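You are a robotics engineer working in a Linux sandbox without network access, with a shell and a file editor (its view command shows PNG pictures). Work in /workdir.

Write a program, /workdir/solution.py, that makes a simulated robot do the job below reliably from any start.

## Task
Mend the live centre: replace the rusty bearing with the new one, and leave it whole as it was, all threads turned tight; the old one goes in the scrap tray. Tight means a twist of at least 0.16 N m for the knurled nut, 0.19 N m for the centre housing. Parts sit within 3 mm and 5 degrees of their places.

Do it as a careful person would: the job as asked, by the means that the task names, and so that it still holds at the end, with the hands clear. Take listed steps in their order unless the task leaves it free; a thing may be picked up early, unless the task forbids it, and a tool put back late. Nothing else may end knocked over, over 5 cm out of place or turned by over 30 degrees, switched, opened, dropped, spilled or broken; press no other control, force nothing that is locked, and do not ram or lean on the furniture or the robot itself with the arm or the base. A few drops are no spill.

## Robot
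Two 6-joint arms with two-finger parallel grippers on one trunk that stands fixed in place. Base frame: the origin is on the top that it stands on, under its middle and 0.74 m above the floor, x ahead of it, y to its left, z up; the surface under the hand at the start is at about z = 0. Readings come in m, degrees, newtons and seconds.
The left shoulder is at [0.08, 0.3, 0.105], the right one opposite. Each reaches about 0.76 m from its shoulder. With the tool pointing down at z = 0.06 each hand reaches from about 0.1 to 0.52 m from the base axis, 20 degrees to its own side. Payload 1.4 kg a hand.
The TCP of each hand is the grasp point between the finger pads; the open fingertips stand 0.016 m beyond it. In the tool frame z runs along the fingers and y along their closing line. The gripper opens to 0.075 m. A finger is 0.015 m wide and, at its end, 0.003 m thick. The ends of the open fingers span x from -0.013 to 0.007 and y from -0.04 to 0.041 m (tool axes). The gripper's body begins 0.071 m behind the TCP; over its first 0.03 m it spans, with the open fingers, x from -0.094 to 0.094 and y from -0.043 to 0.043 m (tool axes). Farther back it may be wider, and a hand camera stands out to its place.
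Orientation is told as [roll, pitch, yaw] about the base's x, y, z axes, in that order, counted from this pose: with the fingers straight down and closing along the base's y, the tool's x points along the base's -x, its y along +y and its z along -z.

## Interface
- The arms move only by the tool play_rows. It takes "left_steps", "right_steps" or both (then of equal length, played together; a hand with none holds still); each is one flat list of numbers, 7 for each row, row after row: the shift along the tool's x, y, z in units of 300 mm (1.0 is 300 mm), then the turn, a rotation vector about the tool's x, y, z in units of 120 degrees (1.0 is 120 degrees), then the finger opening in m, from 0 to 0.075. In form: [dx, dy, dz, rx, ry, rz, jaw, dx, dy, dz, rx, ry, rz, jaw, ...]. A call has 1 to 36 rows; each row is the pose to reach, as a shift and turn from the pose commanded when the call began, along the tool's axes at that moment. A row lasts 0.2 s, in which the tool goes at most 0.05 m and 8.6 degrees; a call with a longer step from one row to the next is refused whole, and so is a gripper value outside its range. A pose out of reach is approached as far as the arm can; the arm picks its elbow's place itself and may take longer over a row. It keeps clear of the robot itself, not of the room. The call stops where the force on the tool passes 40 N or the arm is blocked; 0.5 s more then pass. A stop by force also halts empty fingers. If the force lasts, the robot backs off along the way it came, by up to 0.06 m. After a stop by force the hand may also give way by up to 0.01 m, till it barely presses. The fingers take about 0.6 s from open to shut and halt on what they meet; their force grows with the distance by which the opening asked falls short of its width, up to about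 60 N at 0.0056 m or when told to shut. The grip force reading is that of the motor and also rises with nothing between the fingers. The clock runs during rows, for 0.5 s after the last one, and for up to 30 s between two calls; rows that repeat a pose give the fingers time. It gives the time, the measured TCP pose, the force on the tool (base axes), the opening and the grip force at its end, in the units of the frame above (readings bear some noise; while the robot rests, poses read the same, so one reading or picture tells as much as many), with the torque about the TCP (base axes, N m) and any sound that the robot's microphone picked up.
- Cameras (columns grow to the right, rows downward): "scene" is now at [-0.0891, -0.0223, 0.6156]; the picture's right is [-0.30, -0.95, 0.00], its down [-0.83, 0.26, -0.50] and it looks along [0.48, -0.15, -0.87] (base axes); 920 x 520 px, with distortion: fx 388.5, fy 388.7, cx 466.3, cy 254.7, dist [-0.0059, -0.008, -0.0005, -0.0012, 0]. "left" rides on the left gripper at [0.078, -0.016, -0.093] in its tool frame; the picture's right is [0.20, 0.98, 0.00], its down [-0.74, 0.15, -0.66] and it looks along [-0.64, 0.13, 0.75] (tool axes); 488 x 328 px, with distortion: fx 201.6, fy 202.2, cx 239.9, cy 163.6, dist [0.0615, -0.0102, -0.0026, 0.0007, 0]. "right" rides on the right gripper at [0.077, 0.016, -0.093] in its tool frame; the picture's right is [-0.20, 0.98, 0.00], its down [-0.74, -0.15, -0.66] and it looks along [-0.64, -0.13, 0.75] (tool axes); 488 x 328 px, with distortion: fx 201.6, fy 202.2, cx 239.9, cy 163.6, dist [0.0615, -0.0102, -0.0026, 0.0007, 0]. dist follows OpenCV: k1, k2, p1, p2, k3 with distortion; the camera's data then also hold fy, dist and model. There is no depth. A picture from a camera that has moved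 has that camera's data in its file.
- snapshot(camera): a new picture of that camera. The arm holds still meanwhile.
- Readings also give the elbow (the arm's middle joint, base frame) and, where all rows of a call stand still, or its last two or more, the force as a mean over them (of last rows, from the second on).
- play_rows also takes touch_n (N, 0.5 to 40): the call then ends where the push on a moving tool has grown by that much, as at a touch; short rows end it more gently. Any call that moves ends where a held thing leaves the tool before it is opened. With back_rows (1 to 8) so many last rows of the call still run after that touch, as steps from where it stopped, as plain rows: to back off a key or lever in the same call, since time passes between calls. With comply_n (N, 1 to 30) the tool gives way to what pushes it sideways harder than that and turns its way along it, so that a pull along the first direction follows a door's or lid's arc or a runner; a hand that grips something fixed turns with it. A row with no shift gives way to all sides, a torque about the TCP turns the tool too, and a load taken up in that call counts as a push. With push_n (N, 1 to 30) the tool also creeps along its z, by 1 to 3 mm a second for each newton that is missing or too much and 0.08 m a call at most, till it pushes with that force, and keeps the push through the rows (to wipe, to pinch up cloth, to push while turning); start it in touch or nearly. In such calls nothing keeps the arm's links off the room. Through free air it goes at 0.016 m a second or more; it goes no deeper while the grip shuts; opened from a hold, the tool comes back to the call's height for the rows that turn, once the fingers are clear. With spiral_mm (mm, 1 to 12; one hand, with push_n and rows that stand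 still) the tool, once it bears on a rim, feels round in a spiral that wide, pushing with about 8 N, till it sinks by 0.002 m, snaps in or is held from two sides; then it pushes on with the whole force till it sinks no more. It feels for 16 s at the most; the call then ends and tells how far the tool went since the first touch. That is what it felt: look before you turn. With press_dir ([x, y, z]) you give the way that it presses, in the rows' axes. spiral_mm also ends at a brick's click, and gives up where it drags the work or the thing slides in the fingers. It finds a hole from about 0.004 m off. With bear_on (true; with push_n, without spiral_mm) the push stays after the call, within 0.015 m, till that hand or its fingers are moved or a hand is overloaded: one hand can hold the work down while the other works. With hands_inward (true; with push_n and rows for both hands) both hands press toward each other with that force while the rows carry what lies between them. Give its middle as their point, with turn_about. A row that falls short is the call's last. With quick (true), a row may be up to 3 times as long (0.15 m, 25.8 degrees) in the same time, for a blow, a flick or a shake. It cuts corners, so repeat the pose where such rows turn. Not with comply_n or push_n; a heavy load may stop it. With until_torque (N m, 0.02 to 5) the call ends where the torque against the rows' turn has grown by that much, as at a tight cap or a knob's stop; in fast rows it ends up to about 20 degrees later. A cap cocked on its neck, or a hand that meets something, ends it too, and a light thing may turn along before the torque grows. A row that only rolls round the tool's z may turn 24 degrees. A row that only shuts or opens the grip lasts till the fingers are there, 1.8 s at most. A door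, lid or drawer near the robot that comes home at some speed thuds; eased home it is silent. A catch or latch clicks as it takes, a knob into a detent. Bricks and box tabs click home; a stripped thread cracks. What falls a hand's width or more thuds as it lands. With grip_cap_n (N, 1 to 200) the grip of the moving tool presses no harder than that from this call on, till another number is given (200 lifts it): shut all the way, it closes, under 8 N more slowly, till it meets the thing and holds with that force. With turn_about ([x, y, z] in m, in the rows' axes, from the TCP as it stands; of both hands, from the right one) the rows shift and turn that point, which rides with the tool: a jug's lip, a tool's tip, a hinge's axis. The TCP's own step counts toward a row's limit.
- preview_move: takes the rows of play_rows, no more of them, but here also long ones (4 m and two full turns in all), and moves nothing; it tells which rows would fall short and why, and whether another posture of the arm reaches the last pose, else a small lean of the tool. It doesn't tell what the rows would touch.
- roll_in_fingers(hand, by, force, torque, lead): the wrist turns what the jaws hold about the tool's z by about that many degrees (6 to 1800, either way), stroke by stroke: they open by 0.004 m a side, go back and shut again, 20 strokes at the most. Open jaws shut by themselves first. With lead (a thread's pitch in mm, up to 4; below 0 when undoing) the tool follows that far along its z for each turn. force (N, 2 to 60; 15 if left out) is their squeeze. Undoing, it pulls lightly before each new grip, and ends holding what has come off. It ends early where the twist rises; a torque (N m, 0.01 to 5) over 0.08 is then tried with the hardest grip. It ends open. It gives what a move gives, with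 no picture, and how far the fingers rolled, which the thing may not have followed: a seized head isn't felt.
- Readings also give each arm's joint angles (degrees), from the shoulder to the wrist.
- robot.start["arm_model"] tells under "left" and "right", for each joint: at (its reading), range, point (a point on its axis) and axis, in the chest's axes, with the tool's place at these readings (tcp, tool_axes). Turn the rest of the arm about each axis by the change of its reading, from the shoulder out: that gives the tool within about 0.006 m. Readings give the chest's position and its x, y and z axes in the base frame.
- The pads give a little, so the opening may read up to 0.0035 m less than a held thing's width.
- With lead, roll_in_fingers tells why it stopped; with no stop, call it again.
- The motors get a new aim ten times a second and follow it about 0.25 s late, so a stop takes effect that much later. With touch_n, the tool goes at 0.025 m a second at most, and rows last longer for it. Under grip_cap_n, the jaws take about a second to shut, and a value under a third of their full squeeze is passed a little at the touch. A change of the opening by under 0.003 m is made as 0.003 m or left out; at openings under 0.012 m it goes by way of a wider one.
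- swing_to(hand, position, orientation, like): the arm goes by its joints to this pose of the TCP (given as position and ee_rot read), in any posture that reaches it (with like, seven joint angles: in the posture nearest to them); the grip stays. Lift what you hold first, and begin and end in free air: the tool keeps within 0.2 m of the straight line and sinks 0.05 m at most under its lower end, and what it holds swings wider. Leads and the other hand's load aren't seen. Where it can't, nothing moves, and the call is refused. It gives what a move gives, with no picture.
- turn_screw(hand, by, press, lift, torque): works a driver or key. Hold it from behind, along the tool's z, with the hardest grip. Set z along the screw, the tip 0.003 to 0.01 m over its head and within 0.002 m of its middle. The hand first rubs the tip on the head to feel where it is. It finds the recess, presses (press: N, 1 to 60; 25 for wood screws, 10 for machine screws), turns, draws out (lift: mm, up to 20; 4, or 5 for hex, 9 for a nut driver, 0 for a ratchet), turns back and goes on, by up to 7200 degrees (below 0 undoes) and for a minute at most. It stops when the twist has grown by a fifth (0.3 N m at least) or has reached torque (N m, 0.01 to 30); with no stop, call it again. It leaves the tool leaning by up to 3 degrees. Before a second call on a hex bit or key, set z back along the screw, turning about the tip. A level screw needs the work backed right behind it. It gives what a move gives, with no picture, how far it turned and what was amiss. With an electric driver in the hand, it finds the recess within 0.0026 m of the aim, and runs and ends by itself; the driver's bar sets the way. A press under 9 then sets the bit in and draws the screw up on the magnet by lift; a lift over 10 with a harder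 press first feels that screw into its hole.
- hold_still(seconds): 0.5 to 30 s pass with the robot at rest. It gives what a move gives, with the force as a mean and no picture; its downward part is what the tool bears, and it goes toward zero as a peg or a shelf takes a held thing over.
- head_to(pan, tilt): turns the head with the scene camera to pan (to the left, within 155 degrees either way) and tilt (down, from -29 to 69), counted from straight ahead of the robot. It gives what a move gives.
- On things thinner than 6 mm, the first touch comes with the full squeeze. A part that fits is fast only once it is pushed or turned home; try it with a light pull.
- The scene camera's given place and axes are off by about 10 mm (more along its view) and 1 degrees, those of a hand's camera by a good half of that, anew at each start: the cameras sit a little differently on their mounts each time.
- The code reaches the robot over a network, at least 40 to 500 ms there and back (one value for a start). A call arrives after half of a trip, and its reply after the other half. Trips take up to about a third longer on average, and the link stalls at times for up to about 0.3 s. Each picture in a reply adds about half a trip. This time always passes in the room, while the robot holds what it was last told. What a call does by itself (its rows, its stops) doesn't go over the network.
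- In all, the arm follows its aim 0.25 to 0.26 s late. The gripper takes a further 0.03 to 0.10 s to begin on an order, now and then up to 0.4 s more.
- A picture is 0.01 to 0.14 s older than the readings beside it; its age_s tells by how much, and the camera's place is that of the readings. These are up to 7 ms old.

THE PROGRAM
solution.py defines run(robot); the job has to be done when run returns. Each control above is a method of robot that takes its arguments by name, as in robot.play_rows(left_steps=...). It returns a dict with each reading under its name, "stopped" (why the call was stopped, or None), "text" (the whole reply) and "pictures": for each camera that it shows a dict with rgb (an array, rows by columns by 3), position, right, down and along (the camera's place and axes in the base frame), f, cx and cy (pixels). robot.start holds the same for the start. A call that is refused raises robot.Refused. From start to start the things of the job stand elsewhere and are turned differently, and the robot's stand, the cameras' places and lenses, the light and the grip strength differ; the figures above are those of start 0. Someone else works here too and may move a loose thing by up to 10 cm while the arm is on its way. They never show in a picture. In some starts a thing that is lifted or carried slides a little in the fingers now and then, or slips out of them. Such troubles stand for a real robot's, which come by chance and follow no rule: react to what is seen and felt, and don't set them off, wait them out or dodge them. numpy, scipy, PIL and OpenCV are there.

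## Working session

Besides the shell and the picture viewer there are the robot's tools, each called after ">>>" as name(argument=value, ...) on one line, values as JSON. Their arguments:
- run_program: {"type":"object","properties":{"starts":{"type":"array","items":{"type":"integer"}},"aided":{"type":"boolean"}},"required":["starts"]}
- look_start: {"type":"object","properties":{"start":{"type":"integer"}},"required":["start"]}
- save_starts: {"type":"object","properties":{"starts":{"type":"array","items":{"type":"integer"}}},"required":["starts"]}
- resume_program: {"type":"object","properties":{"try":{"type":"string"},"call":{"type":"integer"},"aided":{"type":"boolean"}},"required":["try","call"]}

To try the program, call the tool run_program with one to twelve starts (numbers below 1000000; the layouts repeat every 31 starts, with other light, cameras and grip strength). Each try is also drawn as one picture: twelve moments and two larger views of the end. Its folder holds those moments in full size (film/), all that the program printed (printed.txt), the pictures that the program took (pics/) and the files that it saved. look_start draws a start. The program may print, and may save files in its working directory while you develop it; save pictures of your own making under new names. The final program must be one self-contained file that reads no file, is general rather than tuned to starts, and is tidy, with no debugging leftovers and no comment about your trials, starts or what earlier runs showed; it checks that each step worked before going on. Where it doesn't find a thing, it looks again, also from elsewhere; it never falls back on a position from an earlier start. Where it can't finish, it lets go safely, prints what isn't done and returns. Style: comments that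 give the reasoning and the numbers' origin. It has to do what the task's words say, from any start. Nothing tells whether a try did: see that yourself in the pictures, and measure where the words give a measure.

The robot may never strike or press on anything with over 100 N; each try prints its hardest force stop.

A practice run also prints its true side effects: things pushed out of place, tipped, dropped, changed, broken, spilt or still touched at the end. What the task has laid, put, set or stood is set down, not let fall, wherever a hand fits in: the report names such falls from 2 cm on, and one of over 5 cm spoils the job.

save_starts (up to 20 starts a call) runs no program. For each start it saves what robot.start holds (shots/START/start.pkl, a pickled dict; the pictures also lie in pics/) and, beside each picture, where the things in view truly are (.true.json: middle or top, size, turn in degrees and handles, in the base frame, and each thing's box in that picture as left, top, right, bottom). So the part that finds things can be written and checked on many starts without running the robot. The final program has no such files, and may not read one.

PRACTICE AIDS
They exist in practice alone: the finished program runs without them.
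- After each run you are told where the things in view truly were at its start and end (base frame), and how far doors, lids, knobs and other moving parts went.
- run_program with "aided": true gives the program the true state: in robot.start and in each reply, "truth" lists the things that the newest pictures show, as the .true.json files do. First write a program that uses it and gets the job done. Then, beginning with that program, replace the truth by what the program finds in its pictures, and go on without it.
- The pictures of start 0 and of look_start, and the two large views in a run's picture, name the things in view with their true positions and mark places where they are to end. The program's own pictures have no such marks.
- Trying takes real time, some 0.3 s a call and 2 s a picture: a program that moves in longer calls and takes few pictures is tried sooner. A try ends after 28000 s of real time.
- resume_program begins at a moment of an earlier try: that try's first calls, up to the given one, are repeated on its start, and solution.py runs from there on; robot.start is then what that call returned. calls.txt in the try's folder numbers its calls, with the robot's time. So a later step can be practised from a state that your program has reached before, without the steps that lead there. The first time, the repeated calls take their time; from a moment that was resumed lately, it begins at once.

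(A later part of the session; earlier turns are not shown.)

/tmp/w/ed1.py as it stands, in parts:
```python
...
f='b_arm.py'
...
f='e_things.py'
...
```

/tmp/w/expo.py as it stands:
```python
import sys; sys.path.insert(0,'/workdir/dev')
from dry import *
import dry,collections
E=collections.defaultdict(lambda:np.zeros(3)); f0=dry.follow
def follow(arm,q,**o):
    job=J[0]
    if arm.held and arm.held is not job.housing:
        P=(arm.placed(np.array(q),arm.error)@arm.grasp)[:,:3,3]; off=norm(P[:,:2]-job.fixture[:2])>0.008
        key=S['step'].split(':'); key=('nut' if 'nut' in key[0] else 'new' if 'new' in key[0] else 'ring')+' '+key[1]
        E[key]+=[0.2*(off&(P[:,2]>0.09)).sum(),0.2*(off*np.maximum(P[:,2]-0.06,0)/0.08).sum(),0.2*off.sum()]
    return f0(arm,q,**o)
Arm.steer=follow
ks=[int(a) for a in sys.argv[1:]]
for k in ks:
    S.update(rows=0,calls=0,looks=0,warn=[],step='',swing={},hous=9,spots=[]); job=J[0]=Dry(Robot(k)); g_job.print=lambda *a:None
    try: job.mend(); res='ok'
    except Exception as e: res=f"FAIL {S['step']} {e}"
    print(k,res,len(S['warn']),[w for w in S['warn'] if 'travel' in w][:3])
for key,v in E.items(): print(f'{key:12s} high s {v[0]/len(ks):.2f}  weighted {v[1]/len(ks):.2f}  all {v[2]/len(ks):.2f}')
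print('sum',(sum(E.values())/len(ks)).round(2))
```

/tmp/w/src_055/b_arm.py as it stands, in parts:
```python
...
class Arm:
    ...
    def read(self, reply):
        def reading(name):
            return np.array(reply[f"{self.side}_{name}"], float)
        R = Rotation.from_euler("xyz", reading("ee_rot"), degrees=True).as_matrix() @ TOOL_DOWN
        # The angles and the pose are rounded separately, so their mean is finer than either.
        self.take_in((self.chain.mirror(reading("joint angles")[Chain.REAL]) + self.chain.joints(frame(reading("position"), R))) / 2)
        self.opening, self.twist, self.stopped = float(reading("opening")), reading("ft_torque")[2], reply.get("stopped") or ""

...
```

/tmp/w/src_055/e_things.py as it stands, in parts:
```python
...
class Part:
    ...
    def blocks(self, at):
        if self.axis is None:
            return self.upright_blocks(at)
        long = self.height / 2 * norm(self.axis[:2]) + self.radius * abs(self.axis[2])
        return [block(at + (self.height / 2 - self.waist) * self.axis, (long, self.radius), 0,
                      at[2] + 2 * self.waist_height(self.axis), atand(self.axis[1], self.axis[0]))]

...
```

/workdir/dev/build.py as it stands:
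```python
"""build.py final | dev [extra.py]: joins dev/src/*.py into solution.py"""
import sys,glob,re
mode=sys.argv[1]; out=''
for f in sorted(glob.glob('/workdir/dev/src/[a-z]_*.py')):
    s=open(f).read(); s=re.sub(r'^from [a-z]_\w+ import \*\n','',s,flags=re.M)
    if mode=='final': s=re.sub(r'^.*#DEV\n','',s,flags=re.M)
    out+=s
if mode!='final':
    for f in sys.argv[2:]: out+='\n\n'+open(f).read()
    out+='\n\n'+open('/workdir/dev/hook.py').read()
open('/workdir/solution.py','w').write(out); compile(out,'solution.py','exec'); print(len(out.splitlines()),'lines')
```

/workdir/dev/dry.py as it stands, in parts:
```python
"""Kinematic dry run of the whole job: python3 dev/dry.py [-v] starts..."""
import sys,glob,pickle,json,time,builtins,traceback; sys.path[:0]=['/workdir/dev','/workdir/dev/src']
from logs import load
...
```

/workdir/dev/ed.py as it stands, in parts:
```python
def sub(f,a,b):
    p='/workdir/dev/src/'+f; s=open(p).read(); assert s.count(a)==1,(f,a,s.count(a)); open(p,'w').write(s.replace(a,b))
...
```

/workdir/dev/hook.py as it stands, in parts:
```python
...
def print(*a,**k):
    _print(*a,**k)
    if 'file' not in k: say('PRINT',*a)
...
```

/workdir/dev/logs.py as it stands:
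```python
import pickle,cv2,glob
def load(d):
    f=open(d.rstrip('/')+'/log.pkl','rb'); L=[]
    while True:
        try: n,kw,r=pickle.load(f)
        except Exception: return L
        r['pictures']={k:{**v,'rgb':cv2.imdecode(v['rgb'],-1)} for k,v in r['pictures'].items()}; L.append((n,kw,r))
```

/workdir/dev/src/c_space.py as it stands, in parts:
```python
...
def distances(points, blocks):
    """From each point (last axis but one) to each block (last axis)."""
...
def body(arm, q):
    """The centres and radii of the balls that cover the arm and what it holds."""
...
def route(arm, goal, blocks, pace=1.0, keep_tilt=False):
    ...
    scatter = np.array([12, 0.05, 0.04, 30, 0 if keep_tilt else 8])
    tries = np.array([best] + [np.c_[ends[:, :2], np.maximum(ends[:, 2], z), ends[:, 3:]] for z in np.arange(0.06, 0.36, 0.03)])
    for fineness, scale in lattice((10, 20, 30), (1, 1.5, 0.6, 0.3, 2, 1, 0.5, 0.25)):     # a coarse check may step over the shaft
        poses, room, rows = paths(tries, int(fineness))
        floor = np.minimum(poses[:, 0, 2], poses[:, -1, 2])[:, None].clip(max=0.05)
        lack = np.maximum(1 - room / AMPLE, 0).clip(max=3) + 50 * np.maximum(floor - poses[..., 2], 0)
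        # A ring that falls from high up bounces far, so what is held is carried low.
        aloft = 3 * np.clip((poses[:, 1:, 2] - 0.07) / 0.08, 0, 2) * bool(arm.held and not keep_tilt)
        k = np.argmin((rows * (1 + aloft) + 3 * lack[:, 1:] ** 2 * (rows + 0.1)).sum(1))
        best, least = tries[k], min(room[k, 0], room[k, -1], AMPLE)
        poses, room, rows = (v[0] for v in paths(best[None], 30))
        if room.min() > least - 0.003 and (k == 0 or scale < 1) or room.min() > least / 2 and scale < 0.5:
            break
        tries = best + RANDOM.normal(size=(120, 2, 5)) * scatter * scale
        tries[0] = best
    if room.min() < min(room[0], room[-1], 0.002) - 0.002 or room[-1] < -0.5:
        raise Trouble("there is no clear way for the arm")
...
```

```bash
cd /workdir; export OMP_NUM_THREADS=1 OPENBLAS_NUM_THREADS=1; (python3 dev/dry.py $(seq 0 2 30) > /tmp/w/dryA.txt 2>&1 &) ; timeout 560 python3 dev/dry.py $(seq 1 2 29) > /tmp/w/dryB.txt 2>&1; cut -c1-170 /tmp/w/dryA.txt /tmp/w/dryB.txt
```

```text
1 left ok t~621 calls 321 looks 39 cpu 27 swing {'cen': (-65, 65, 8), 'knu': (-125, 125, 0)} hous 22 [('cen', 'l', 180, 510), ('rus', 'l', 204, -142)]
3 left ok t~625 calls 311 looks 42 cpu 30 swing {'cen': (-120, 125, 0), 'knu': (-120, 125, 0)} hous 29 [('cen', 'l', 255, 405), ('rus', 'l', 90, 75), ('rus', 'r', 201, -2
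5 right ok t~651 calls 336 looks 39 cpu 27 swing {'cen': (-60, 60, 8), 'knu': (-110, 110, 0)} hous 27 [('cen', 'r', 390, -525), ('rus', 'r', 201, -542)]
    draw_out new bearing right [ 0.145 -0.199  0.   ] [ 0.145 -0.239  0.   ]
7 right ok t~611 calls 311 looks 40 cpu 38 swing {'cen': (-90, 90, 0), 'knu': (-125, 125, 0)} hous 20 [('cen', 'r', 240, -480), ('rus', 'r', 452, -382)]
       rusty bearing:scrap scrap/go/travel room 4 (start 12) ball 20 block 15 self 49 lim j4 2.5
       new bearing:mount take_up/take_up_ring/look_from/go/travel room 25 (start 25) ball 0 block 3 self -1 lim j4 16.7
9 right ok t~611 calls 300 looks 39 cpu 26 swing {'cen': (-120, 120, 0), 'knu': (-120, 120, 0)} hous 22 [('cen', 'r', 165, -540), ('rus', 'r', 207, -390)]
11 right ok t~642 calls 330 looks 39 cpu 28 swing {'cen': (-60, 60, 8), 'knu': (-115, 115, 0)} hous 19 [('cen', 'r', 330, -420), ('rus', 'r', 153, -490)]
13 right ok t~645 calls 336 looks 39 cpu 27 swing {'cen': (-60, 60, 8), 'knu': (-110, 110, 0)} hous 19 [('cen', 'r', 390, -525), ('rus', 'r', 199, -540)]
15 right ok t~617 calls 309 looks 39 cpu 29 swing {'cen': (-80, 80, 0), 'knu': (-125, 125, 0)} hous 20 [('cen', 'r', 315, -525), ('rus', 'r', 137, -459)]
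       new bearing:mount take_up/take_up_ring room 4 (start 4) ball 20 block 9 self 71 lim j4 5.3
17 right ok t~646 calls 330 looks 39 cpu 30 swing {'cen': (-60, 60, 8), 'knu': (-115, 115, 0)} hous 20 [('cen', 'r', 315, -540), ('rus', 'r', 138, -504)]
19 right ok t~615 calls 306 looks 39 cpu 25 swing {'cen': (-90, 90, 0), 'knu': (-125, 125, 0)} hous 20 [('cen', 'r', 330, -570), ('rus', 'r', 452, -382)]
        survey/stow/travel room -5 (start -5) ball 16 block 7 self 60 lim j4 2.8
21 left ok t~627 calls 311 looks 42 cpu 31 swing {'cen': (-120, 125, 0), 'knu': (-120, 125, 0)} hous 22 [('cen', 'l', 165, 495), ('rus', 'l', 180, -90), ('rus', 'r', 201,
       centre housing:park park/go/travel room 4 (start 6) ball 18 block 16 self 76 lim j4 15.0
23 right ok t~633 calls 327 looks 39 cpu 28 swing {'cen': (-65, 60, 8), 'knu': (-115, 115, 0)} hous 20 [('cen', 'r', 330, -480), ('rus', 'r', 149, -490)]
25 right ok t~602 calls 297 looks 39 cpu 26 swing {'cen': (-115, 115, 0), 'knu': (-125, 125, 0)} hous 22 [('cen', 'r', 390, -480), ('rus', 'r', 201, -441)]
27 right ok t~601 calls 297 looks 39 cpu 21 swing {'cen': (-120, 115, 0), 'knu': (-125, 125, 0)} hous 22 [('cen', 'r', 135, -600), ('rus', 'r', 199, -440)]
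29 right ok t~603 calls 297 looks 39 cpu 15 swing {'cen': (-115, 115, 0), 'knu': (-125, 125, 0)} hous 19 [('cen', 'r', 390, -480), ('rus', 'r', 200, -441)]
```

```bash
cd /workdir; sleep 20; cut -c1-170 /tmp/w/dryA.txt; python3 dev/build.py dev; wc -l solution.py
```

```text
0 right ok t~650 calls 327 looks 39 cpu 29 swing {'cen': (-65, 60, 8), 'knu': (-115, 115, 0)} hous 40 [('cen', 'r', 135, -690), ('rus', 'r', 150, -490)]
2 right ok t~608 calls 297 looks 39 cpu 28 swing {'cen': (-115, 115, 0), 'knu': (-125, 125, 0)} hous 29 [('cen', 'r', 135, -585), ('rus', 'r', 201, -441)]
    draw_out new bearing right [ 0.03 -0.18  0.  ] [ 0.03 -0.14  0.  ]
4 right ok t~609 calls 311 looks 40 cpu 27 swing {'cen': (-90, 90, 0), 'knu': (-125, 125, 0)} hous 20 [('cen', 'r', 240, -480), ('rus', 'r', 451, -381)]
6 right ok t~607 calls 306 looks 39 cpu 26 swing {'cen': (-90, 90, 0), 'knu': (-125, 125, 0)} hous 25 [('cen', 'r', 60, 105), ('rus', 'r', 452, -383)]
8 left ok t~620 calls 311 looks 42 cpu 29 swing {'cen': (-120, 125, 0), 'knu': (-120, 125, 0)} hous 20 [('cen', 'l', 240, 420), ('rus', 'l', 180, -90), ('rus', 'r', 202, 
10 right ok t~650 calls 327 looks 39 cpu 30 swing {'cen': (-65, 60, 8), 'knu': (-115, 115, 0)} hous 25 [('cen', 'r', 300, -630), ('rus', 'r', 148, -489)]
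12 right ok t~609 calls 312 looks 39 cpu 29 swing {'cen': (-80, 75, 8), 'knu': (-125, 125, 0)} hous 27 [('cen', 'r', 120, -645), ('rus', 'r', 200, -491)]
14 left ok t~619 calls 311 looks 42 cpu 30 swing {'cen': (-120, 125, 0), 'knu': (-120, 125, 0)} hous 29 [('cen', 'l', 225, 435), ('rus', 'l', 60, -90), ('rus', 'r', 201, 
16 right ok t~611 calls 297 looks 39 cpu 27 swing {'cen': (-120, 120, 0), 'knu': (-120, 120, 0)} hous 22 [('cen', 'r', 165, -555), ('rus', 'r', 200, -390)]
        survey/stow/travel room 4 (start 4) ball 8 block 7 self 71 lim j4 7.2
18 right ok t~610 calls 297 looks 39 cpu 28 swing {'cen': (-120, 120, 0), 'knu': (-120, 120, 0)} hous 27 [('cen', 'r', 165, -540), ('rus', 'r', 205, -391)]
        survey/stow/travel room -12 (start -12) ball 7 block 7 self 86 lim j4 2.5
20 left ok t~619 calls 321 looks 39 cpu 29 swing {'cen': (-65, 65, 8), 'knu': (-125, 125, 0)} hous 34 [('cen', 'l', 195, 465), ('rus', 'l', 203, -141)]
22 left ok t~625 calls 321 looks 39 cpu 38 swing {'cen': (-65, 65, 8), 'knu': (-125, 125, 0)} hous 24 [('cen', 'l', 135, 600), ('rus', 'l', 203, -141)]
       thrust race:mount mount/hover/go/travel room 3 (start 92) ball 20 block 15 self 42 lim j4 5.6
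24 right ok t~631 calls 310 looks 42 cpu 28 swing {'cen': (-115, 115, 0), 'knu': (-125, 125, 0)} hous 22 [('cen', 'r', 165, -615), ('rus', 'r', 200, -441), ('new', 'l', 1
26 left ok t~626 calls 311 looks 42 cpu 18 swing {'cen': (-120, 125, 0), 'knu': (-120, 125, 0)} hous 29 [('cen', 'l', 225, 435), ('rus', 'l', 255, -15), ('rus', 'r', 201,
28 left ok t~628 calls 311 looks 42 cpu 18 swing {'cen': (-120, 125, 0), 'knu': (-120, 125, 0)} hous 22 [('cen', 'l', 180, 480), ('rus', 'l', 180, -90), ('rus', 'r', 201,
30 right ok t~612 calls 297 looks 39 cpu 18 swing {'cen': (-115, 115, 0), 'knu': (-125, 125, 0)} hous 19 [('cen', 'r', 420, -495), ('rus', 'r', 382, -312)]
2231 lines
2231 solution.py
```

```bash
cd /workdir; python3 - <<'E'
import sys; sys.path.insert(0,'/workdir/dev')
from ed import *
sub('c_space.py','''        k = np.argmin((rows * (1 + aloft) + 3 * lack[:, 1:] ** 2 * (rows + 0.1)).sum(1))''',
'''        k = np.argmin(((rows + 3 * lack[:, 1:] ** 2 * (rows + 0.1)) * (1 + aloft)).sum(1))''')
s=open('/tmp/w/expo.py').read()
s=s.replace("    return f0(arm,q,**o)","""        if any(f.name=='travel' for f in traceback.extract_stack()):
            dense=np.vstack([np.linspace(a,b,5)[1:] for a,b in zip([arm.q,*q],q)]); c,r=body(arm,dense); D=(distances(c,job.blocks(arm))-r[:,None]).min((1,2))
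            R.append((D.min()-min(D[0],D[-1],0.03),D.min(),len(q)))
    return f0(arm,q,**o)""").replace("f0=dry.follow","f0=dry.follow; R=[]")
s+="""
R=np.array(R); print('dip below ends mm',np.sort(R[:,0]*1000)[:14].round(0),'least',np.sort(R[:,1]*1000)[:14].round(0),len(R),'rows',R[:,2].mean())
"""
open('/tmp/w/expo.py','w').write(s)
E
export OMP_NUM_THREADS=1 OPENBLAS_NUM_THREADS=1
mkdir -p /tmp/w/old/dev; cp dev/dry.py dev/logs.py /tmp/w/old/dev/; rm -rf /tmp/w/old/dev/src; cp -r /tmp/w/src_055 /tmp/w/old/dev/src; sed -i "s#'/workdir/dev','/workdir/dev/src'#'/tmp/w/old/dev','/tmp/w/old/dev/src'#" /tmp/w/old/dev/dry.py; sed "s#/workdir/dev#/tmp/w/old/dev#" /tmp/w/expo.py > /tmp/w/old/expo.py
(python3 /tmp/w/old/expo.py 1 6 13 24 22 7 > /tmp/w/eo.txt 2>&1 &); python3 /tmp/w/expo.py 1 6 13 24 22 7; sleep 5; cat /tmp/w/eo.txt
```

```text
1 ok 0 []
6 ok 0 []
13 ok 0 []
24 ok 0 []
22 ok 0 []
    draw_out new bearing right [ 0.144 -0.199  0.   ] [ 0.144 -0.239  0.   ]
7 ok 0 []
nut park     high s 1.97  weighted 2.10  all 4.07
ring park    high s 6.93  weighted 7.51  all 17.03
ring scrap   high s 2.37  weighted 2.14  all 5.07
new mount    high s 1.33  weighted 1.36  all 3.57
ring mount   high s 7.60  weighted 8.22  all 13.57
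nut mount    high s 1.40  weighted 1.56  all 2.40
sum [21.6  22.89 45.7 ]
dip below ends mm [0. 0. 0. 0. 0. 0. 0. 0. 0. 0. 0. 0. 0. 0.] least [10. 11. 11. 11. 11. 11. 11. 11. 11. 12. 12. 12. 12. 12.] 85 rows 11.894117647058824
1 ok 0 []
6 ok 0 []
13 ok 0 []
24 ok 0 []
22 ok 0 []
    draw_out new bearing right [ 0.145 -0.199  0.   ] [ 0.145 -0.239  0.   ]
7 ok 1 ['new bearing:mount take_up/take_up_ring/look_from/go/travel room 25 (start 25) ball 0 block 3 self -1 lim j4 16.7']
nut park     high s 1.90  weighted 2.35  all 3.97
ring park    high s 7.47  weighted 8.76  all 16.93
ring scrap   high s 2.93  weighted 3.32  all 4.80
new mount    high s 1.67  weighted 2.01  all 3.57
ring mount   high s 8.20  weighted 9.19  all 13.37
nut mount    high s 1.33  weighted 1.47  all 2.33
sum [23.5  27.11 44.97]
dip below ends mm [-2.  0.  0.  0.  0.  0.  0.  0.  0.  0.  0.  0.  0.  0.] least [11. 11. 11. 11. 11. 11. 11. 12. 12. 12. 12. 12. 12. 12.] 85 rows 11.75294117647059
```

```bash
cd /workdir; python3 dev/build.py dev
```

```text
2231 lines
```

>>> run_program(starts=[164,165,166,167,168,169,170,171,172,173,174,175], aided=true)

```text
start 164: the program ran to its end; ended at 806 s after 423 calls; force stops 0; side effects: none; picture: runs/056_start164/film.png
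truly, at the start (base frame, m): new bearing middle [0.135, 0.129, 0.006], turned 16.0 degrees; centre housing middle [0.19, -0.06, 0.124], turned -90.0 degrees; scrap tray middle [0.2, -0.39, 0.013], turned -88.0 degrees; leaflet middle [0.419, -0.011, 0.133], turned -94.0 degrees
truly, at the end (base frame, m): centre housing middle [0.19, -0.06, 0.124], turned 132.0 degrees; rusty bearing middle [0.198, -0.389, 0.01], turned 152.0 degrees; scrap top [0.2, -0.39, 0.004], turned -88.0 degrees; leaflet middle [0.419, -0.011, 0.133], turned -94.0 degrees; scrap tray middle [0.2, -0.39, 0.013], turned -88.0 degrees
The knurled nut is tight: it stood a twist of 0.54 N m.
The centre housing is tight: it stood a twist of 0.37 N m.
The live centre is mended.

start 165: the program ran to its end; ended at 988 s after 501 calls; force stops 0; side effects: none; picture: runs/056_start165/film.png
truly, at the start (base frame, m): new bearing middle [0.112, -0.075, 0.006], turned 68.0 degrees; centre housing middle [0.14, -0.16, 0.124], turned -90.0 degrees; scrap top [0.15, -0.49, 0.004], turned -88.0 degrees; scrap tray middle [0.15, -0.49, 0.013], turned -88.0 degrees; leaflet middle [0.355, -0.071, 0.133], turned -87.0 degrees
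truly, at the end (base frame, m): centre housing middle [0.14, -0.16, 0.124], turned -176.0 degrees; rusty bearing middle [0.147, -0.483, 0.01], turned 161.0 degrees; scrap top [0.15, -0.49, 0.004], turned -88.0 degrees; leaflet middle [0.355, -0.071, 0.133], turned -87.0 degrees
The knurled nut is tight: it stood a twist of 0.61 N m.
The centre housing is tight: it stood a twist of 0.59 N m.
The live centre is mended.

start 166: the program ran to its end; ended at 961 s after 486 calls; force stops 0; side effects: none; picture: runs/056_start166/film.png
truly, at the start (base frame, m): new bearing middle [0.157, -0.045, 0.006], turned -154.0 degrees; centre housing middle [0.14, -0.16, 0.124], turned -90.0 degrees; scrap top [0.15, -0.49, 0.004], turned -88.0 degrees; leaflet middle [0.431, -0.144, 0.133], turned -94.0 degrees; scrap tray middle [0.15, -0.49, 0.013], turned -88.0 degrees
truly, at the end (base frame, m): centre housing middle [0.14, -0.16, 0.124], turned 172.0 degrees; rusty bearing middle [0.15, -0.486, 0.01], turned 155.0 degrees; scrap top [0.15, -0.49, 0.004], turned -88.0 degrees; leaflet middle [0.431, -0.144, 0.133], turned -94.0 degrees
The knurled nut is tight: it stood a twist of 0.28 N m.
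The centre housing is tight: it stood a twist of 0.30 N m.
The live centre is mended.

start 167: the program ran to its end; ended at 987 s after 476 calls; force stops 0; side effects: none; picture: runs/056_start167/film.png
truly, at the start (base frame, m): new bearing middle [0.287, -0.085, 0.006], turned -60.0 degrees; centre housing middle [0.19, -0.16, 0.124], turned -90.0 degrees; leaflet middle [0.448, -0.104, 0.133], turned -88.0 degrees; scrap tray middle [0.2, -0.49, 0.013], turned -88.0 degrees
truly, at the end (base frame, m): centre housing middle [0.19, -0.16, 0.124], turned 163.0 degrees; rusty bearing middle [0.198, -0.486, 0.01], turned 172.0 degrees; scrap top [0.2, -0.49, 0.004], turned -88.0 degrees; leaflet middle [0.448, -0.104, 0.133], turned -88.0 degrees
Red bearing: the red bearing slipped out; trying again.
Looking for the red bearing.
The knurled nut is tight: it stood a twist of 0.57 N m.
The centre housing is tight: it stood a twist of 0.54 N m.
The live centre is mended.

start 168: the program ran to its end; ended at 852 s after 493 calls; force stops 0; side effects: none; picture: runs/056_start168/film.png
truly, at the start (base frame, m): new bearing middle [0.259, -0.177, 0.006], turned 34.0 degrees; centre housing middle [0.19, -0.21, 0.124], turned -90.0 degrees; scrap top [0.2, -0.54, 0.004], turned -88.0 degrees; leaflet middle [0.465, -0.127, 0.133], turned -101.0 degrees; scrap tray middle [0.2, -0.54, 0.013], turned -88.0 degrees
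truly, at the end (base frame, m): centre housing middle [0.19, -0.21, 0.124], turned 138.0 degrees; rusty bearing middle [0.202, -0.536, 0.01], turned -174.0 degrees; scrap top [0.2, -0.54, 0.004], turned -88.0 degrees; leaflet middle [0.465, -0.127, 0.133], turned -101.0 degrees
The distance ring did not go on; trying again.
The green seal did not go on; trying again.
The knurled nut did not go on; trying again.
The knurled nut did not go on; trying again.
The knurled nut did not go on; trying again.
The knurled nut is tight: it stood a twist of 0.73 N m.
The centre housing is tight: it stood a twist of 0.61 N m.
The live centre is mended.

start 169: the program ran to its end; ended at 924 s after 489 calls; force stops 0; side effects: none; picture: runs/056_start169/film.png
truly, at the start (base frame, m): new bearing middle [0.081, 0.091, 0.006], turned -179.0 degrees; centre housing middle [0.19, 0.09, 0.124], turned -90.0 degrees; scrap top [0.2, -0.24, 0.004], turned -88.0 degrees; leaflet middle [0.444, 0.205, 0.133], turned -70.0 degrees; scrap tray middle [0.2, -0.24, 0.013], turned -88.0 degrees
truly, at the end (base frame, m): centre housing middle [0.19, 0.09, 0.124], turned 128.0 degrees; rusty bearing middle [0.191, -0.245, 0.01], turned -48.0 degrees; scrap top [0.2, -0.24, 0.004], turned -88.0 degrees; leaflet middle [0.444, 0.205, 0.133], turned -70.0 degrees; scrap tray middle [0.2, -0.24, 0.013], turned -88.0 degrees
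Knurled nut: the knurled nut slipped out; trying again.
Looking for the knurled nut.
Looking for the red bearing.
Knurled nut: the knurled nut slipped out; trying again.
Looking for the knurled nut.
The knurled nut did not go on; trying again.
The knurled nut is tight: it stood a twist of 0.68 N m.
The centre housing is tight: it stood a twist of 0.44 N m.
The live centre is mended.

start 170: the program ran to its end; ended at 2002 s after 1093 calls; force stops 0; side effects: lc sleeve on the floor; picture: runs/056_start170/film.png
truly, at the start (base frame, m): new bearing middle [0.174, -0.03, 0.006], turned -19.0 degrees; centre housing middle [0.14, -0.11, 0.124], turned -90.0 degrees; leaflet middle [0.409, -0.234, 0.133], turned -87.0 degrees; scrap tray middle [0.15, -0.44, 0.013], turned -88.0 degrees
truly, at the end (base frame, m): 
gain.
Looking for the brass spacer.
Brass spacer: the brass spacer is not to be found; trying again.
Brass spacer: the fingers shut to 15 mm, which is not its width; trying again.
Looking for the brass spacer.
Brass spacer: the brass spacer is not to be found; trying again.
Brass spacer: the fingers shut to 15 mm, which is not its width; trying again.
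Looking for the brass spacer.
Brass spacer: the brass spacer is not to be found; trying again.
Brass spacer: the fingers shut to 15 mm, which is not its width; trying again.
Looking for the brass spacer.
Brass spacer: the brass spacer is not to be found; trying again.
Brass spacer: the fingers shut to 15 mm, which is not its width; trying again.
Looking for the brass spacer.
Brass spacer: the brass spacer is not to be found; trying again.
Brass spacer: the fingers shut to 15 mm, which is not its width; trying again.
Looking for the brass spacer.
Brass spacer: the brass spacer is not to be found; trying again.
Brass spacer: the fingers shut to 15 mm, which is not its width; trying again.
Looking for the brass spacer.
Brass spacer: the brass spacer is not to be found; trying again.
Brass spacer: the fingers shut to 15 mm, which is not its width; trying again.
Looking for the brass spacer.
Brass spacer: the brass spacer is not to be found; trying again.
Brass spacer: the fingers shut to 15 mm, which is not its width; trying again.
Looking for the brass spacer.
Brass spacer: the brass spacer is not to be found; trying again.
Brass spacer: the fingers shut to 15 mm, which is not its width; trying again.
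Looking for the brass spacer.
Brass spacer: the brass spacer is not to be found; trying again.
Brass spacer: the fingers shut to 15 mm, which is not its width; trying again.
Looking for the brass spacer.
Brass spacer: the brass spacer is not to be found; trying again.
Brass spacer: the fingers shut to 15 mm, which is not its width; trying again.
Looking for the brass spacer.
Brass spacer: the brass spacer is not to be found; trying again.
Brass spacer: the fingers shut to 15 mm, which is not its width; trying again.
Looking for the brass spacer.
Brass spacer: the brass spacer is not to be found; trying again.
Brass spacer: the fingers shut to 15 mm, which is not its width; trying again.
Stopped: the brass spacer would not go where it belongs. Not done: mount the brass spacer, mount the thrust race, mount the distance ring, mount the red bearing, mount the green seal, mount the knurled nut, mount the centre housing

start 171: the program ran to its end; ended at 768 s after 447 calls; force stops 0; side effects: none; picture: runs/056_start171/film.png
truly, at the start (base frame, m): new bearing middle [0.227, 0.175, 0.006], turned -84.0 degrees; centre housing middle [0.19, -0.06, 0.124], turned -90.0 degrees; leaflet middle [0.38, 0.065, 0.133], turned -90.0 degrees; scrap tray middle [0.2, -0.39, 0.013], turned -88.0 degrees
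truly, at the end (base frame, m): new bearing middle [0.19, -0.06, 0.058], turned -82.0 degrees; centre housing middle [0.19, -0.06, 0.124], turned 136.0 degrees; rusty bearing middle [0.196, -0.387, 0.01], turned 148.0 degrees; scrap top [0.2, -0.39, 0.004], turned -88.0 degrees; leaflet middle [0.38, 0.065, 0.133], turned -90.0 degrees; scrap tray middle [0.2, -0.39, 0.013], turned -88.0 degrees
Looking for the scrap tray.
The knurled nut is tight: it stood a twist of 0.74 N m.
The centre housing is tight: it stood a twist of 0.71 N m.
The live centre is mended.

start 172: the program ran to its end; ended at 817 s after 499 calls; force stops 0; side effects: none; picture: runs/056_start172/film.png
truly, at the start (base frame, m): new bearing middle [0.226, -0.168, 0.006], turned 93.0 degrees; centre housing middle [0.14, -0.16, 0.124], turned -90.0 degrees; scrap top [0.15, -0.49, 0.004], turned -88.0 degrees; leaflet middle [0.404, -0.039, 0.133], turned -82.0 degrees; scrap tray middle [0.15, -0.49, 0.013], turned -88.0 degrees
truly, at the end (base frame, m): new bearing middle [0.14, -0.16, 0.058], turned 106.0 degrees; knurled nut middle [0.14, -0.16, 0.121], turned 57.0 degrees; centre housing middle [0.14, -0.16, 0.124], turned 159.0 degrees; rusty bearing middle [0.151, -0.491, 0.01], turned 157.0 degrees; scrap top [0.15, -0.49, 0.004], turned -88.0 degrees; leaflet middle [0.404, -0.039, 0.133], turned -82.0 degrees
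Knurled nut: the knurled nut slipped out; trying again.
Looking for the knurled nut.
Knurled nut: the knurled nut slipped out; trying again.
Looking for the knurled nut.
The knurled nut is tight: it stood a twist of 0.93 N m.
The centre housing is tight: it stood a twist of 0.58 N m.
The live centre is mended.

start 173: the simulator could not run this start; take another

start 174: the program ran to its end; ended at 775 s after 447 calls; force stops 0; side effects: none; picture: runs/056_start174/film.png
truly, at the start (base frame, m): new bearing middle [0.01, -0.108, 0.006], turned 46.0 degrees; centre housing middle [0.212, -0.156, 0.124], turned -45.0 degrees; scrap top [0.453, -0.382, 0.004], turned -43.0 degrees; scrap tray middle [0.453, -0.382, 0.013], turned -43.0 degrees; leaflet middle [0.306, 0.046, 0.133], turned -43.0 degrees
truly, at the end (base frame, m): centre housing middle [0.212, -0.156, 0.124], turned 178.0 degrees; rusty bearing middle [0.453, -0.382, 0.01], turned -160.0 degrees; scrap top [0.453, -0.382, 0.004], turned -43.0 degrees; leaflet middle [0.306, 0.046, 0.133], turned -43.0 degrees
The knurled nut is tight: it stood a twist of 0.46 N m.
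The centre housing is tight: it stood a twist of 0.31 N m.
The live centre is mended.

start 175: the program ran to its end; ended at 778 s after 435 calls; force stops 0; side effects: none; picture: runs/056_start175/film.png
truly, at the start (base frame, m): new bearing middle [0.302, 0.153, 0.006], turned 115.0 degrees; centre housing middle [0.19, 0.19, 0.124], turned -90.0 degrees; scrap top [0.2, -0.14, 0.004], turned -88.0 degrees; leaflet middle [0.475, 0.208, 0.133], turned -79.0 degrees; scrap tray middle [0.2, -0.14, 0.013], turned -88.0 degrees
truly, at the end (base frame, m): centre housing middle [0.19, 0.19, 0.124], turned 124.0 degrees; rusty bearing middle [0.199, -0.141, 0.01], turned -45.0 degrees; scrap top [0.2, -0.14, 0.004], turned -88.0 degrees; leaflet middle [0.475, 0.208, 0.133], turned -79.0 degrees; scrap tray middle [0.2, -0.14, 0.013], turned -88.0 degrees
The knurled nut is tight: it stood a twist of 0.32 N m.
The centre housing is tight: it stood a twist of 0.54 N m.
The live centre is mended.
```

```bash
cd /workdir; python3 /tmp/w/slips.py 56; grep -n "===\|left the tool\|trying again" runs/056_start170/out.txt | cut -c1-220 | head -30; cat runs/056_start170/printed.txt | head
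```

```text
056_start167   red bearing: mount         row  8/10 g   12 z 0.172 pitch   -2 dist 0.165 fwd +0.037 side -0.160 z 0.005 tilt 180
056_start169   knurled nut: park          row  8/17 g   30 z 0.183 pitch   -2 dist 0.025 fwd -0.012 side -0.022 z 0.006 tilt 0
056_start169   knurled nut: mount         row  8/12 g   12 z 0.127 pitch    4 dist 0.036 fwd -0.004 side -0.036 z 0.006 tilt 0
056_start170   red bearing: park          row 11/11 g   36 z 0.077 pitch   -9 dist 0.056 fwd +0.006 side +0.056 z 0.005 tilt 180
056_start170   brass spacer: mount        row 12/12 g   14 z 0.157 pitch   -3 unseen
056_start170   brass spacer: mount        row  2/3  g    0 z 0.080 pitch    1 unseen
056_start172   knurled nut: park          row 15/16 g   30 z 0.084 pitch   -3 dist 0.165 fwd -0.019 side -0.164 z 0.006 tilt 180
056_start172   knurled nut: park          row  3/3  g   34 z 0.056 pitch  -32 dist 0.012 fwd +0.006 side -0.010 z 0.015 tilt 90
25:=== centre housing: park
88:=== centre housing: park
119:=== knurled nut: park
186:=== knurled nut: park
206:=== green seal: park
217:=== green seal: park
237:=== red bearing: park
248:=== red bearing: park
250:    #119 t=262.7 play_ r n=11 p=[234.4, -59.5, 77.2] e=[1.5, -8.8, -1.0] F=[0.6, 0.7, 1.5] Tz=0.02 o=0.0147 g=0.0 ['stopped in row 11 (right hand): the held thing left the tool; the commanded pose is now the measured
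253:PRINT Red bearing: the red bearing slipped out; trying again.
254:=== red bearing: park
264:=== red bearing: park
280:=== red bearing: park
299:=== distance ring: park
308:=== distance ring: park
324:=== thrust race: park
333:=== thrust race: park
357:=== brass spacer: park
371:=== brass spacer: park
388:=== rusty bearing: scrap
402:=== rusty bearing: scrap
417:=== new bearing: mount
430:=== new bearing: mount
469:=== new bearing: mount
473:=== brass spacer: mount
486:=== brass spacer: mount
488:    #242 t=469.8 play_ r n=12 p=[134.1, -113.4, 156.6] e=[1.9, -3.1, 64.5] F=[1.2, 1.7, 2.4] Tz=-0.02 o=0.0025 g=0.2 ['stopped in row 12 (right hand): the held thing left the tool; the commanded pose is now the measu
489:PRINT Brass spacer: the brass spacer slipped out; trying again.
490:=== brass spacer: mount
554:PRINT Brass spacer: the brass spacer is not to be found; trying again.
Red bearing: the red bearing slipped out; trying again.
Looking for the red bearing.
Brass spacer: the brass spacer slipped out; trying again.
Looking for the brass spacer.
Brass spacer: the brass spacer is not to be found; trying again.
Brass spacer: the fingers shut to 15 mm, which is not its width; trying again.
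Looking for the brass spacer.
Brass spacer: the brass spacer is not to be found; trying again.
Brass spacer: the fingers shut to 15 mm, which is not its width; trying again.
Looking for the brass spacer.
```

```bash
cd /workdir; sed -n 473,500p runs/056_start170/out.txt | cut -c1-330; ls runs/056_start170/film | head -20; grep -n "SHAFT_TOP =\|SHAFT_TOP," dev/src/*.py | head -3
```

```text
=== brass spacer: mount
  stance yaw_rel 0 tilt 0 room 20
    #235 t=457.5 play_ r n=12 p=[84.5, 70.6, 49.2] e=[1.5, -0.3, 82.8] F=[0.2, -0.6, 1.5] Tz=-0.01 o=0.0439 g=0.1 
    #236 snapshot right
  loose brass spacer [0.97: o0.97 c0.95 t0.95] [0.089, 0.0762, 0.0022, 0.0115, -0.0032] off [-1.05  1.13  1.02] tint [-0.44  0.79  0.24]
    #237 t=459.8 play_ r n=5 p=[88.1, 71.9, 28.9] e=[1.5, -0.5, 81.8] F=[-0.8, 0.5, 1.2] Tz=0.01 o=0.0439 g=0.1 
    #238 t=461.4 play_ r n=4 p=[85.1, 71.3, 20.4] e=[1.5, -0.3, 81.9] F=[0.5, 0.0, 7.9] Tz=-0.02 o=0.0437 g=0.2 
  touch: over 1.6 depth 5 side [ 0.59 -0.58]
    #239 t=463.6 play_ r n=3 p=[84.3, 71.5, 20.5] e=[1.7, -0.3, 81.7] F=[0.2, -0.9, 5.2] Tz=0.0 o=0.0246 g=34.6 
    #240 snapshot right
  held brass spacer [1.00: o1.00 c0.96 t0.65] [0.0003, -0.0001, 0.0002, 0.0003, 0.0013, -0.0] tint [-1.02  0.81  0.26]
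  taken [-1.91 -0.11 17.89]
    #241 t=465.6 play_ r n=3 p=[84.2, 69.1, 43.8] e=[1.5, 1.0, 81.7] F=[0.8, -0.2, -2.3] Tz=0.03 o=0.0248 g=13.5 
=== brass spacer: mount
  stance yaw_rel 0 tilt 0 room 29
    #242 t=469.8 play_ r n=12 p=[134.1, -113.4, 156.6] e=[1.9, -3.1, 64.5] F=[1.2, 1.7, 2.4] Tz=-0.02 o=0.0025 g=0.2 ['stopped in row 12 (right hand): the held thing left the tool; the commanded pose is now the measured one']
PRINT Brass spacer: the brass spacer slipped out; trying again.
=== brass spacer: mount
    #243 t=470.8 swing r n=0 p=[134.5, -113.7, 156.4] e=[1.8, -3.1, 64.3] F=[0.1, -0.7, -0.1] Tz=0.01 o=0.0 g=45.7 ['heard: thud, thud']
    #244 t=472.4 play_ r n=3 p=[133.3, -113.1, 156.3] e=[1.8, -3.1, 64.7] F=[1.1, -0.1, -0.6] Tz=-0.03 o=0.0141 g=0.0 
    #245 t=473.6 head_ r n=0 p=[133.3, -113.0, 156.3] e=[1.8, -3.1, 64.7] F=[0.6, -0.7, -1.7] Tz=-0.03 o=0.0141 g=0.1 
    #246 snapshot scene
  feet [1.00: o1.00 c0.99 t1.00] [0.0028, 0.0011, 0.0048, 0.007, 0.0029, -0.0039]
PRINT Looking for the brass spacer.
    #247 snapshot right
  spy brass spacer [0.02: o0.30 c0.04 t0.01] [0.0687, -0.0033, 0.0002, 0.0] tint [-0.3   0.02  0.01]
  rummage brass spacer [0.00: o0.56 c0.71 t0.00] [0.2332, -0.0488, -0.004, 1.2988, -0.2744] lean 76
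    #248 t=478.1 play_ r n=8 p=[270.0, -242.4, 410.9] e=[9.0, -64.6, 6.3] F=[0.2, 0.9, -2.4] Tz=0.01 o=0.0141 g=0.0 
00_0s.png
01_474s.png
02_700s.png
03_957s.png
04_1228s.png
05_1400s.png
06_1461s.png
07_1625s.png
08_1782s.png
09_1894s.png
10_1905s.png
11_2002s.png
dev/src/e_things.py:7:SHOULDER, SHAFT_TOP = 0.114, 0.126          # between these heights the shaft is the nut's thinner thread
```

View /workdir/runs/056_start170/film.png

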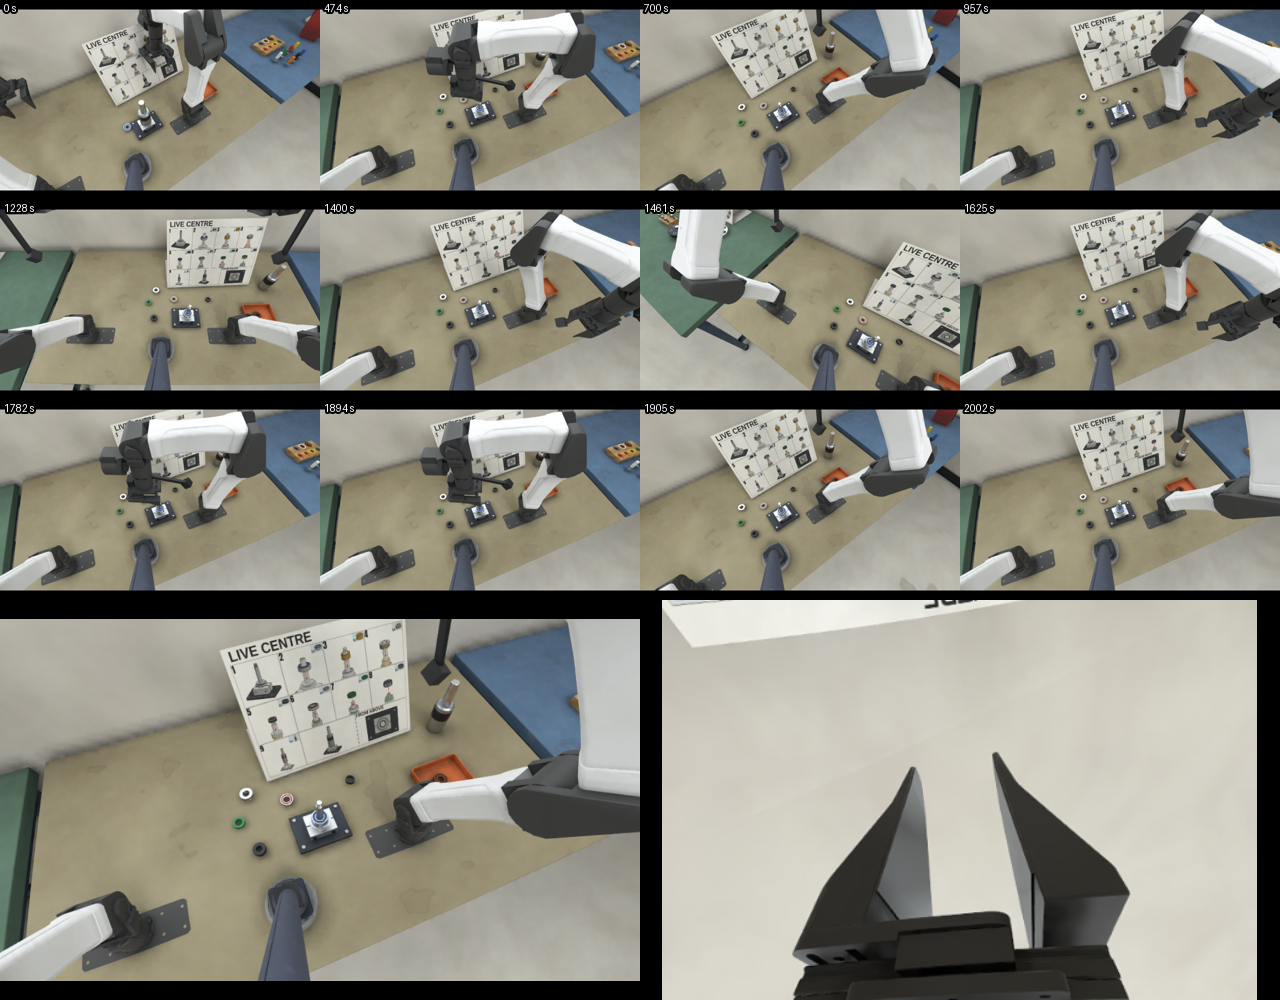

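```bash
cd /workdir; awk '/=== new bearing: mount/{p=1} p' runs/056_start168/out.txt | grep -n "===\|gauged\|dipped\|PRINT\|pull:\|TRUE\|true\|grasp" | cut -c1-200 | head -90
```

```text
1:=== new bearing: mount
16:=== new bearing: mount
25:  grasp [-4.05 -0.28 18.7 ] level at -0.5
26:  held est-true mm [1.12 0.02 0.01] tilt est 3.1 true 3
34:  held est-true mm [-0.88  1.28 -0.33] tilt est 2.3 true 2
37:  dipped to [ -1.97  -1.17 -12.68]
51:  gauged new bearing [ 0.35 -0.26  0.  ]
52:  held est-true mm [ 0.29  0.12 -0.81] tilt est 0.5 true 0
55:=== new bearing: mount
59:=== brass spacer: mount
74:=== brass spacer: mount
83:  grasp [-2.37 -0.12 18.21] level at -0.7
84:  held est-true mm [1.13 0.33 0.36] tilt est 4.4 true 4
96:  held est-true mm [0.51 0.67 0.2 ] tilt est 4.2 true 4
99:  dipped to [-2.71 -2.74 -9.06]
113:  gauged brass spacer [ 0.34 -0.25  0.  ]
114:  held est-true mm [0.24 0.15 0.06] tilt est 0.6 true 1
117:=== brass spacer: mount
121:=== thrust race: mount
137:=== thrust race: mount
146:  grasp [-1.61 -0.25 18.56] level at 0.0
147:  held est-true mm [ 1.68 -0.11  0.06] tilt est 3.4 true 3
154:  held est-true mm [0.15 0.59 0.  ] tilt est 2.8 true 3
157:  dipped to [ -1.56  -1.9  -13.09]
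168:  gauged thrust race [ 0.44 -0.62  0.  ]
169:  held est-true mm [ 0.37 -0.23 -0.46] tilt est 0.5 true 0
172:=== thrust race: mount
176:=== distance ring: mount
191:=== distance ring: mount
200:  grasp [-3.14 -0.26 18.57] level at 0.1
201:  held est-true mm [1.46 1.1  0.02] tilt est 3.9 true 4
212:  held est-true mm [ 0.53  0.55 -0.62] tilt est 3.3 true 4
215:  dipped to [-1.67 -5.47 -2.18]
216:PRINT The distance ring did not go on; trying again.
225:  grasp [-3.09 -0.19 18.29] level at -0.1
226:  held est-true mm [ 1.34  0.74 -0.48] tilt est 4.6 true 8
242:  held est-true mm [ 0.62  1.27 -0.97] tilt est 4.2 true 8
245:  dipped to [ -1.62  -1.3  -14.78]
256:  gauged distance ring [ 1.1  -0.03  0.  ]
257:  held est-true mm [ 0.99  0.38 -1.04] tilt est 1.2 true 3
261:=== distance ring: mount
265:=== red bearing: mount
280:=== red bearing: mount
289:  grasp [-1.13 -0.28 17.85] level at -0.3
290:  held est-true mm [ 1.13 -0.34  0.35] tilt est 3.5 true 4
301:  held est-true mm [-0.62  0.37  0.31] tilt est 2.6 true 3
304:  dipped to [ -2.39  -1.39 -13.56]
312:  gauged red bearing [ 0.38 -0.44  0.  ]
313:  held est-true mm [ 0.21 -0.08 -0.09] tilt est 1.4 true 1
316:=== red bearing: mount
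320:=== green seal: mount
335:=== green seal: mount
344:  grasp [-1.87 -0.18 18.37] level at -0.5
345:  held est-true mm [1.44 0.91 0.25] tilt est 4.3 true 4
361:  held est-true mm [-0.12  0.98 -0.07] tilt est 3.7 true 4
364:  dipped to [-2.14 -5.72 -1.16]
365:PRINT The green seal did not go on; trying again.
374:  grasp [-1.83 -0.09 18.32] level at -0.6
375:  held est-true mm [ 1.48  0.56 -0.34] tilt est 4.2 true 5
383:  held est-true mm [ 0.17  1.21 -0.45] tilt est 3.9 true 4
386:  dipped to [ -2.    -1.21 -14.61]
394:  gauged green seal [ 0.92 -0.    0.  ]
395:  held est-true mm [ 0.75  0.34 -0.42] tilt est 1.5 true 2
398:=== green seal: mount
402:=== knurled nut: mount
417:=== knurled nut: mount
426:  grasp [-3.23 -0.35 18.94] level at 0.0
427:  held est-true mm [ 1.86  0.61 -0.77] tilt est 3.8 true 4
440:  held est-true mm [ 1.37  1.52 -0.46] tilt est 3.3 true 4
443:  dipped to [-1.89 -4.19 -1.79]
448:  pull: rose 6.4
449:PRINT The knurled nut did not go on; trying again.
458:  grasp [-3.16 -0.33 18.94] level at -0.3
459:  held est-true mm [ 1.97  1.28 -0.94] tilt est 4.9 true 5
472:  held est-true mm [ 1.57  1.59 -0.58] tilt est 4.3 true 5
475:  dipped to [-0.85 -3.32 -2.21]
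480:  pull: rose 5.8
481:PRINT The knurled nut did not go on; trying again.
490:  grasp [-3.24 -0.35 18.89] level at 0.1
491:  held est-true mm [ 2.29  0.55 -0.97] tilt est 3.6 true 4
506:  held est-true mm [ 0.94  3.02 -0.91] tilt est 3.8 true 4
509:  dipped to [-0.48 -3.18 -2.16]
514:  pull: rose 4.9
515:PRINT The knurled nut did not go on; trying again.
524:  grasp [-3.23 -0.35 18.92] level at 0.0
525:  held est-true mm [ 1.53  0.8  -0.66] tilt est 4.3 true 5
535:  held est-true mm [ 0.82  2.35 -0.39] tilt est 3.9 true 5
538:  dipped to [-1.74 -0.55 -4.1 ]
541:  pull: rose 0.5
543:=== knurled nut: mount
```

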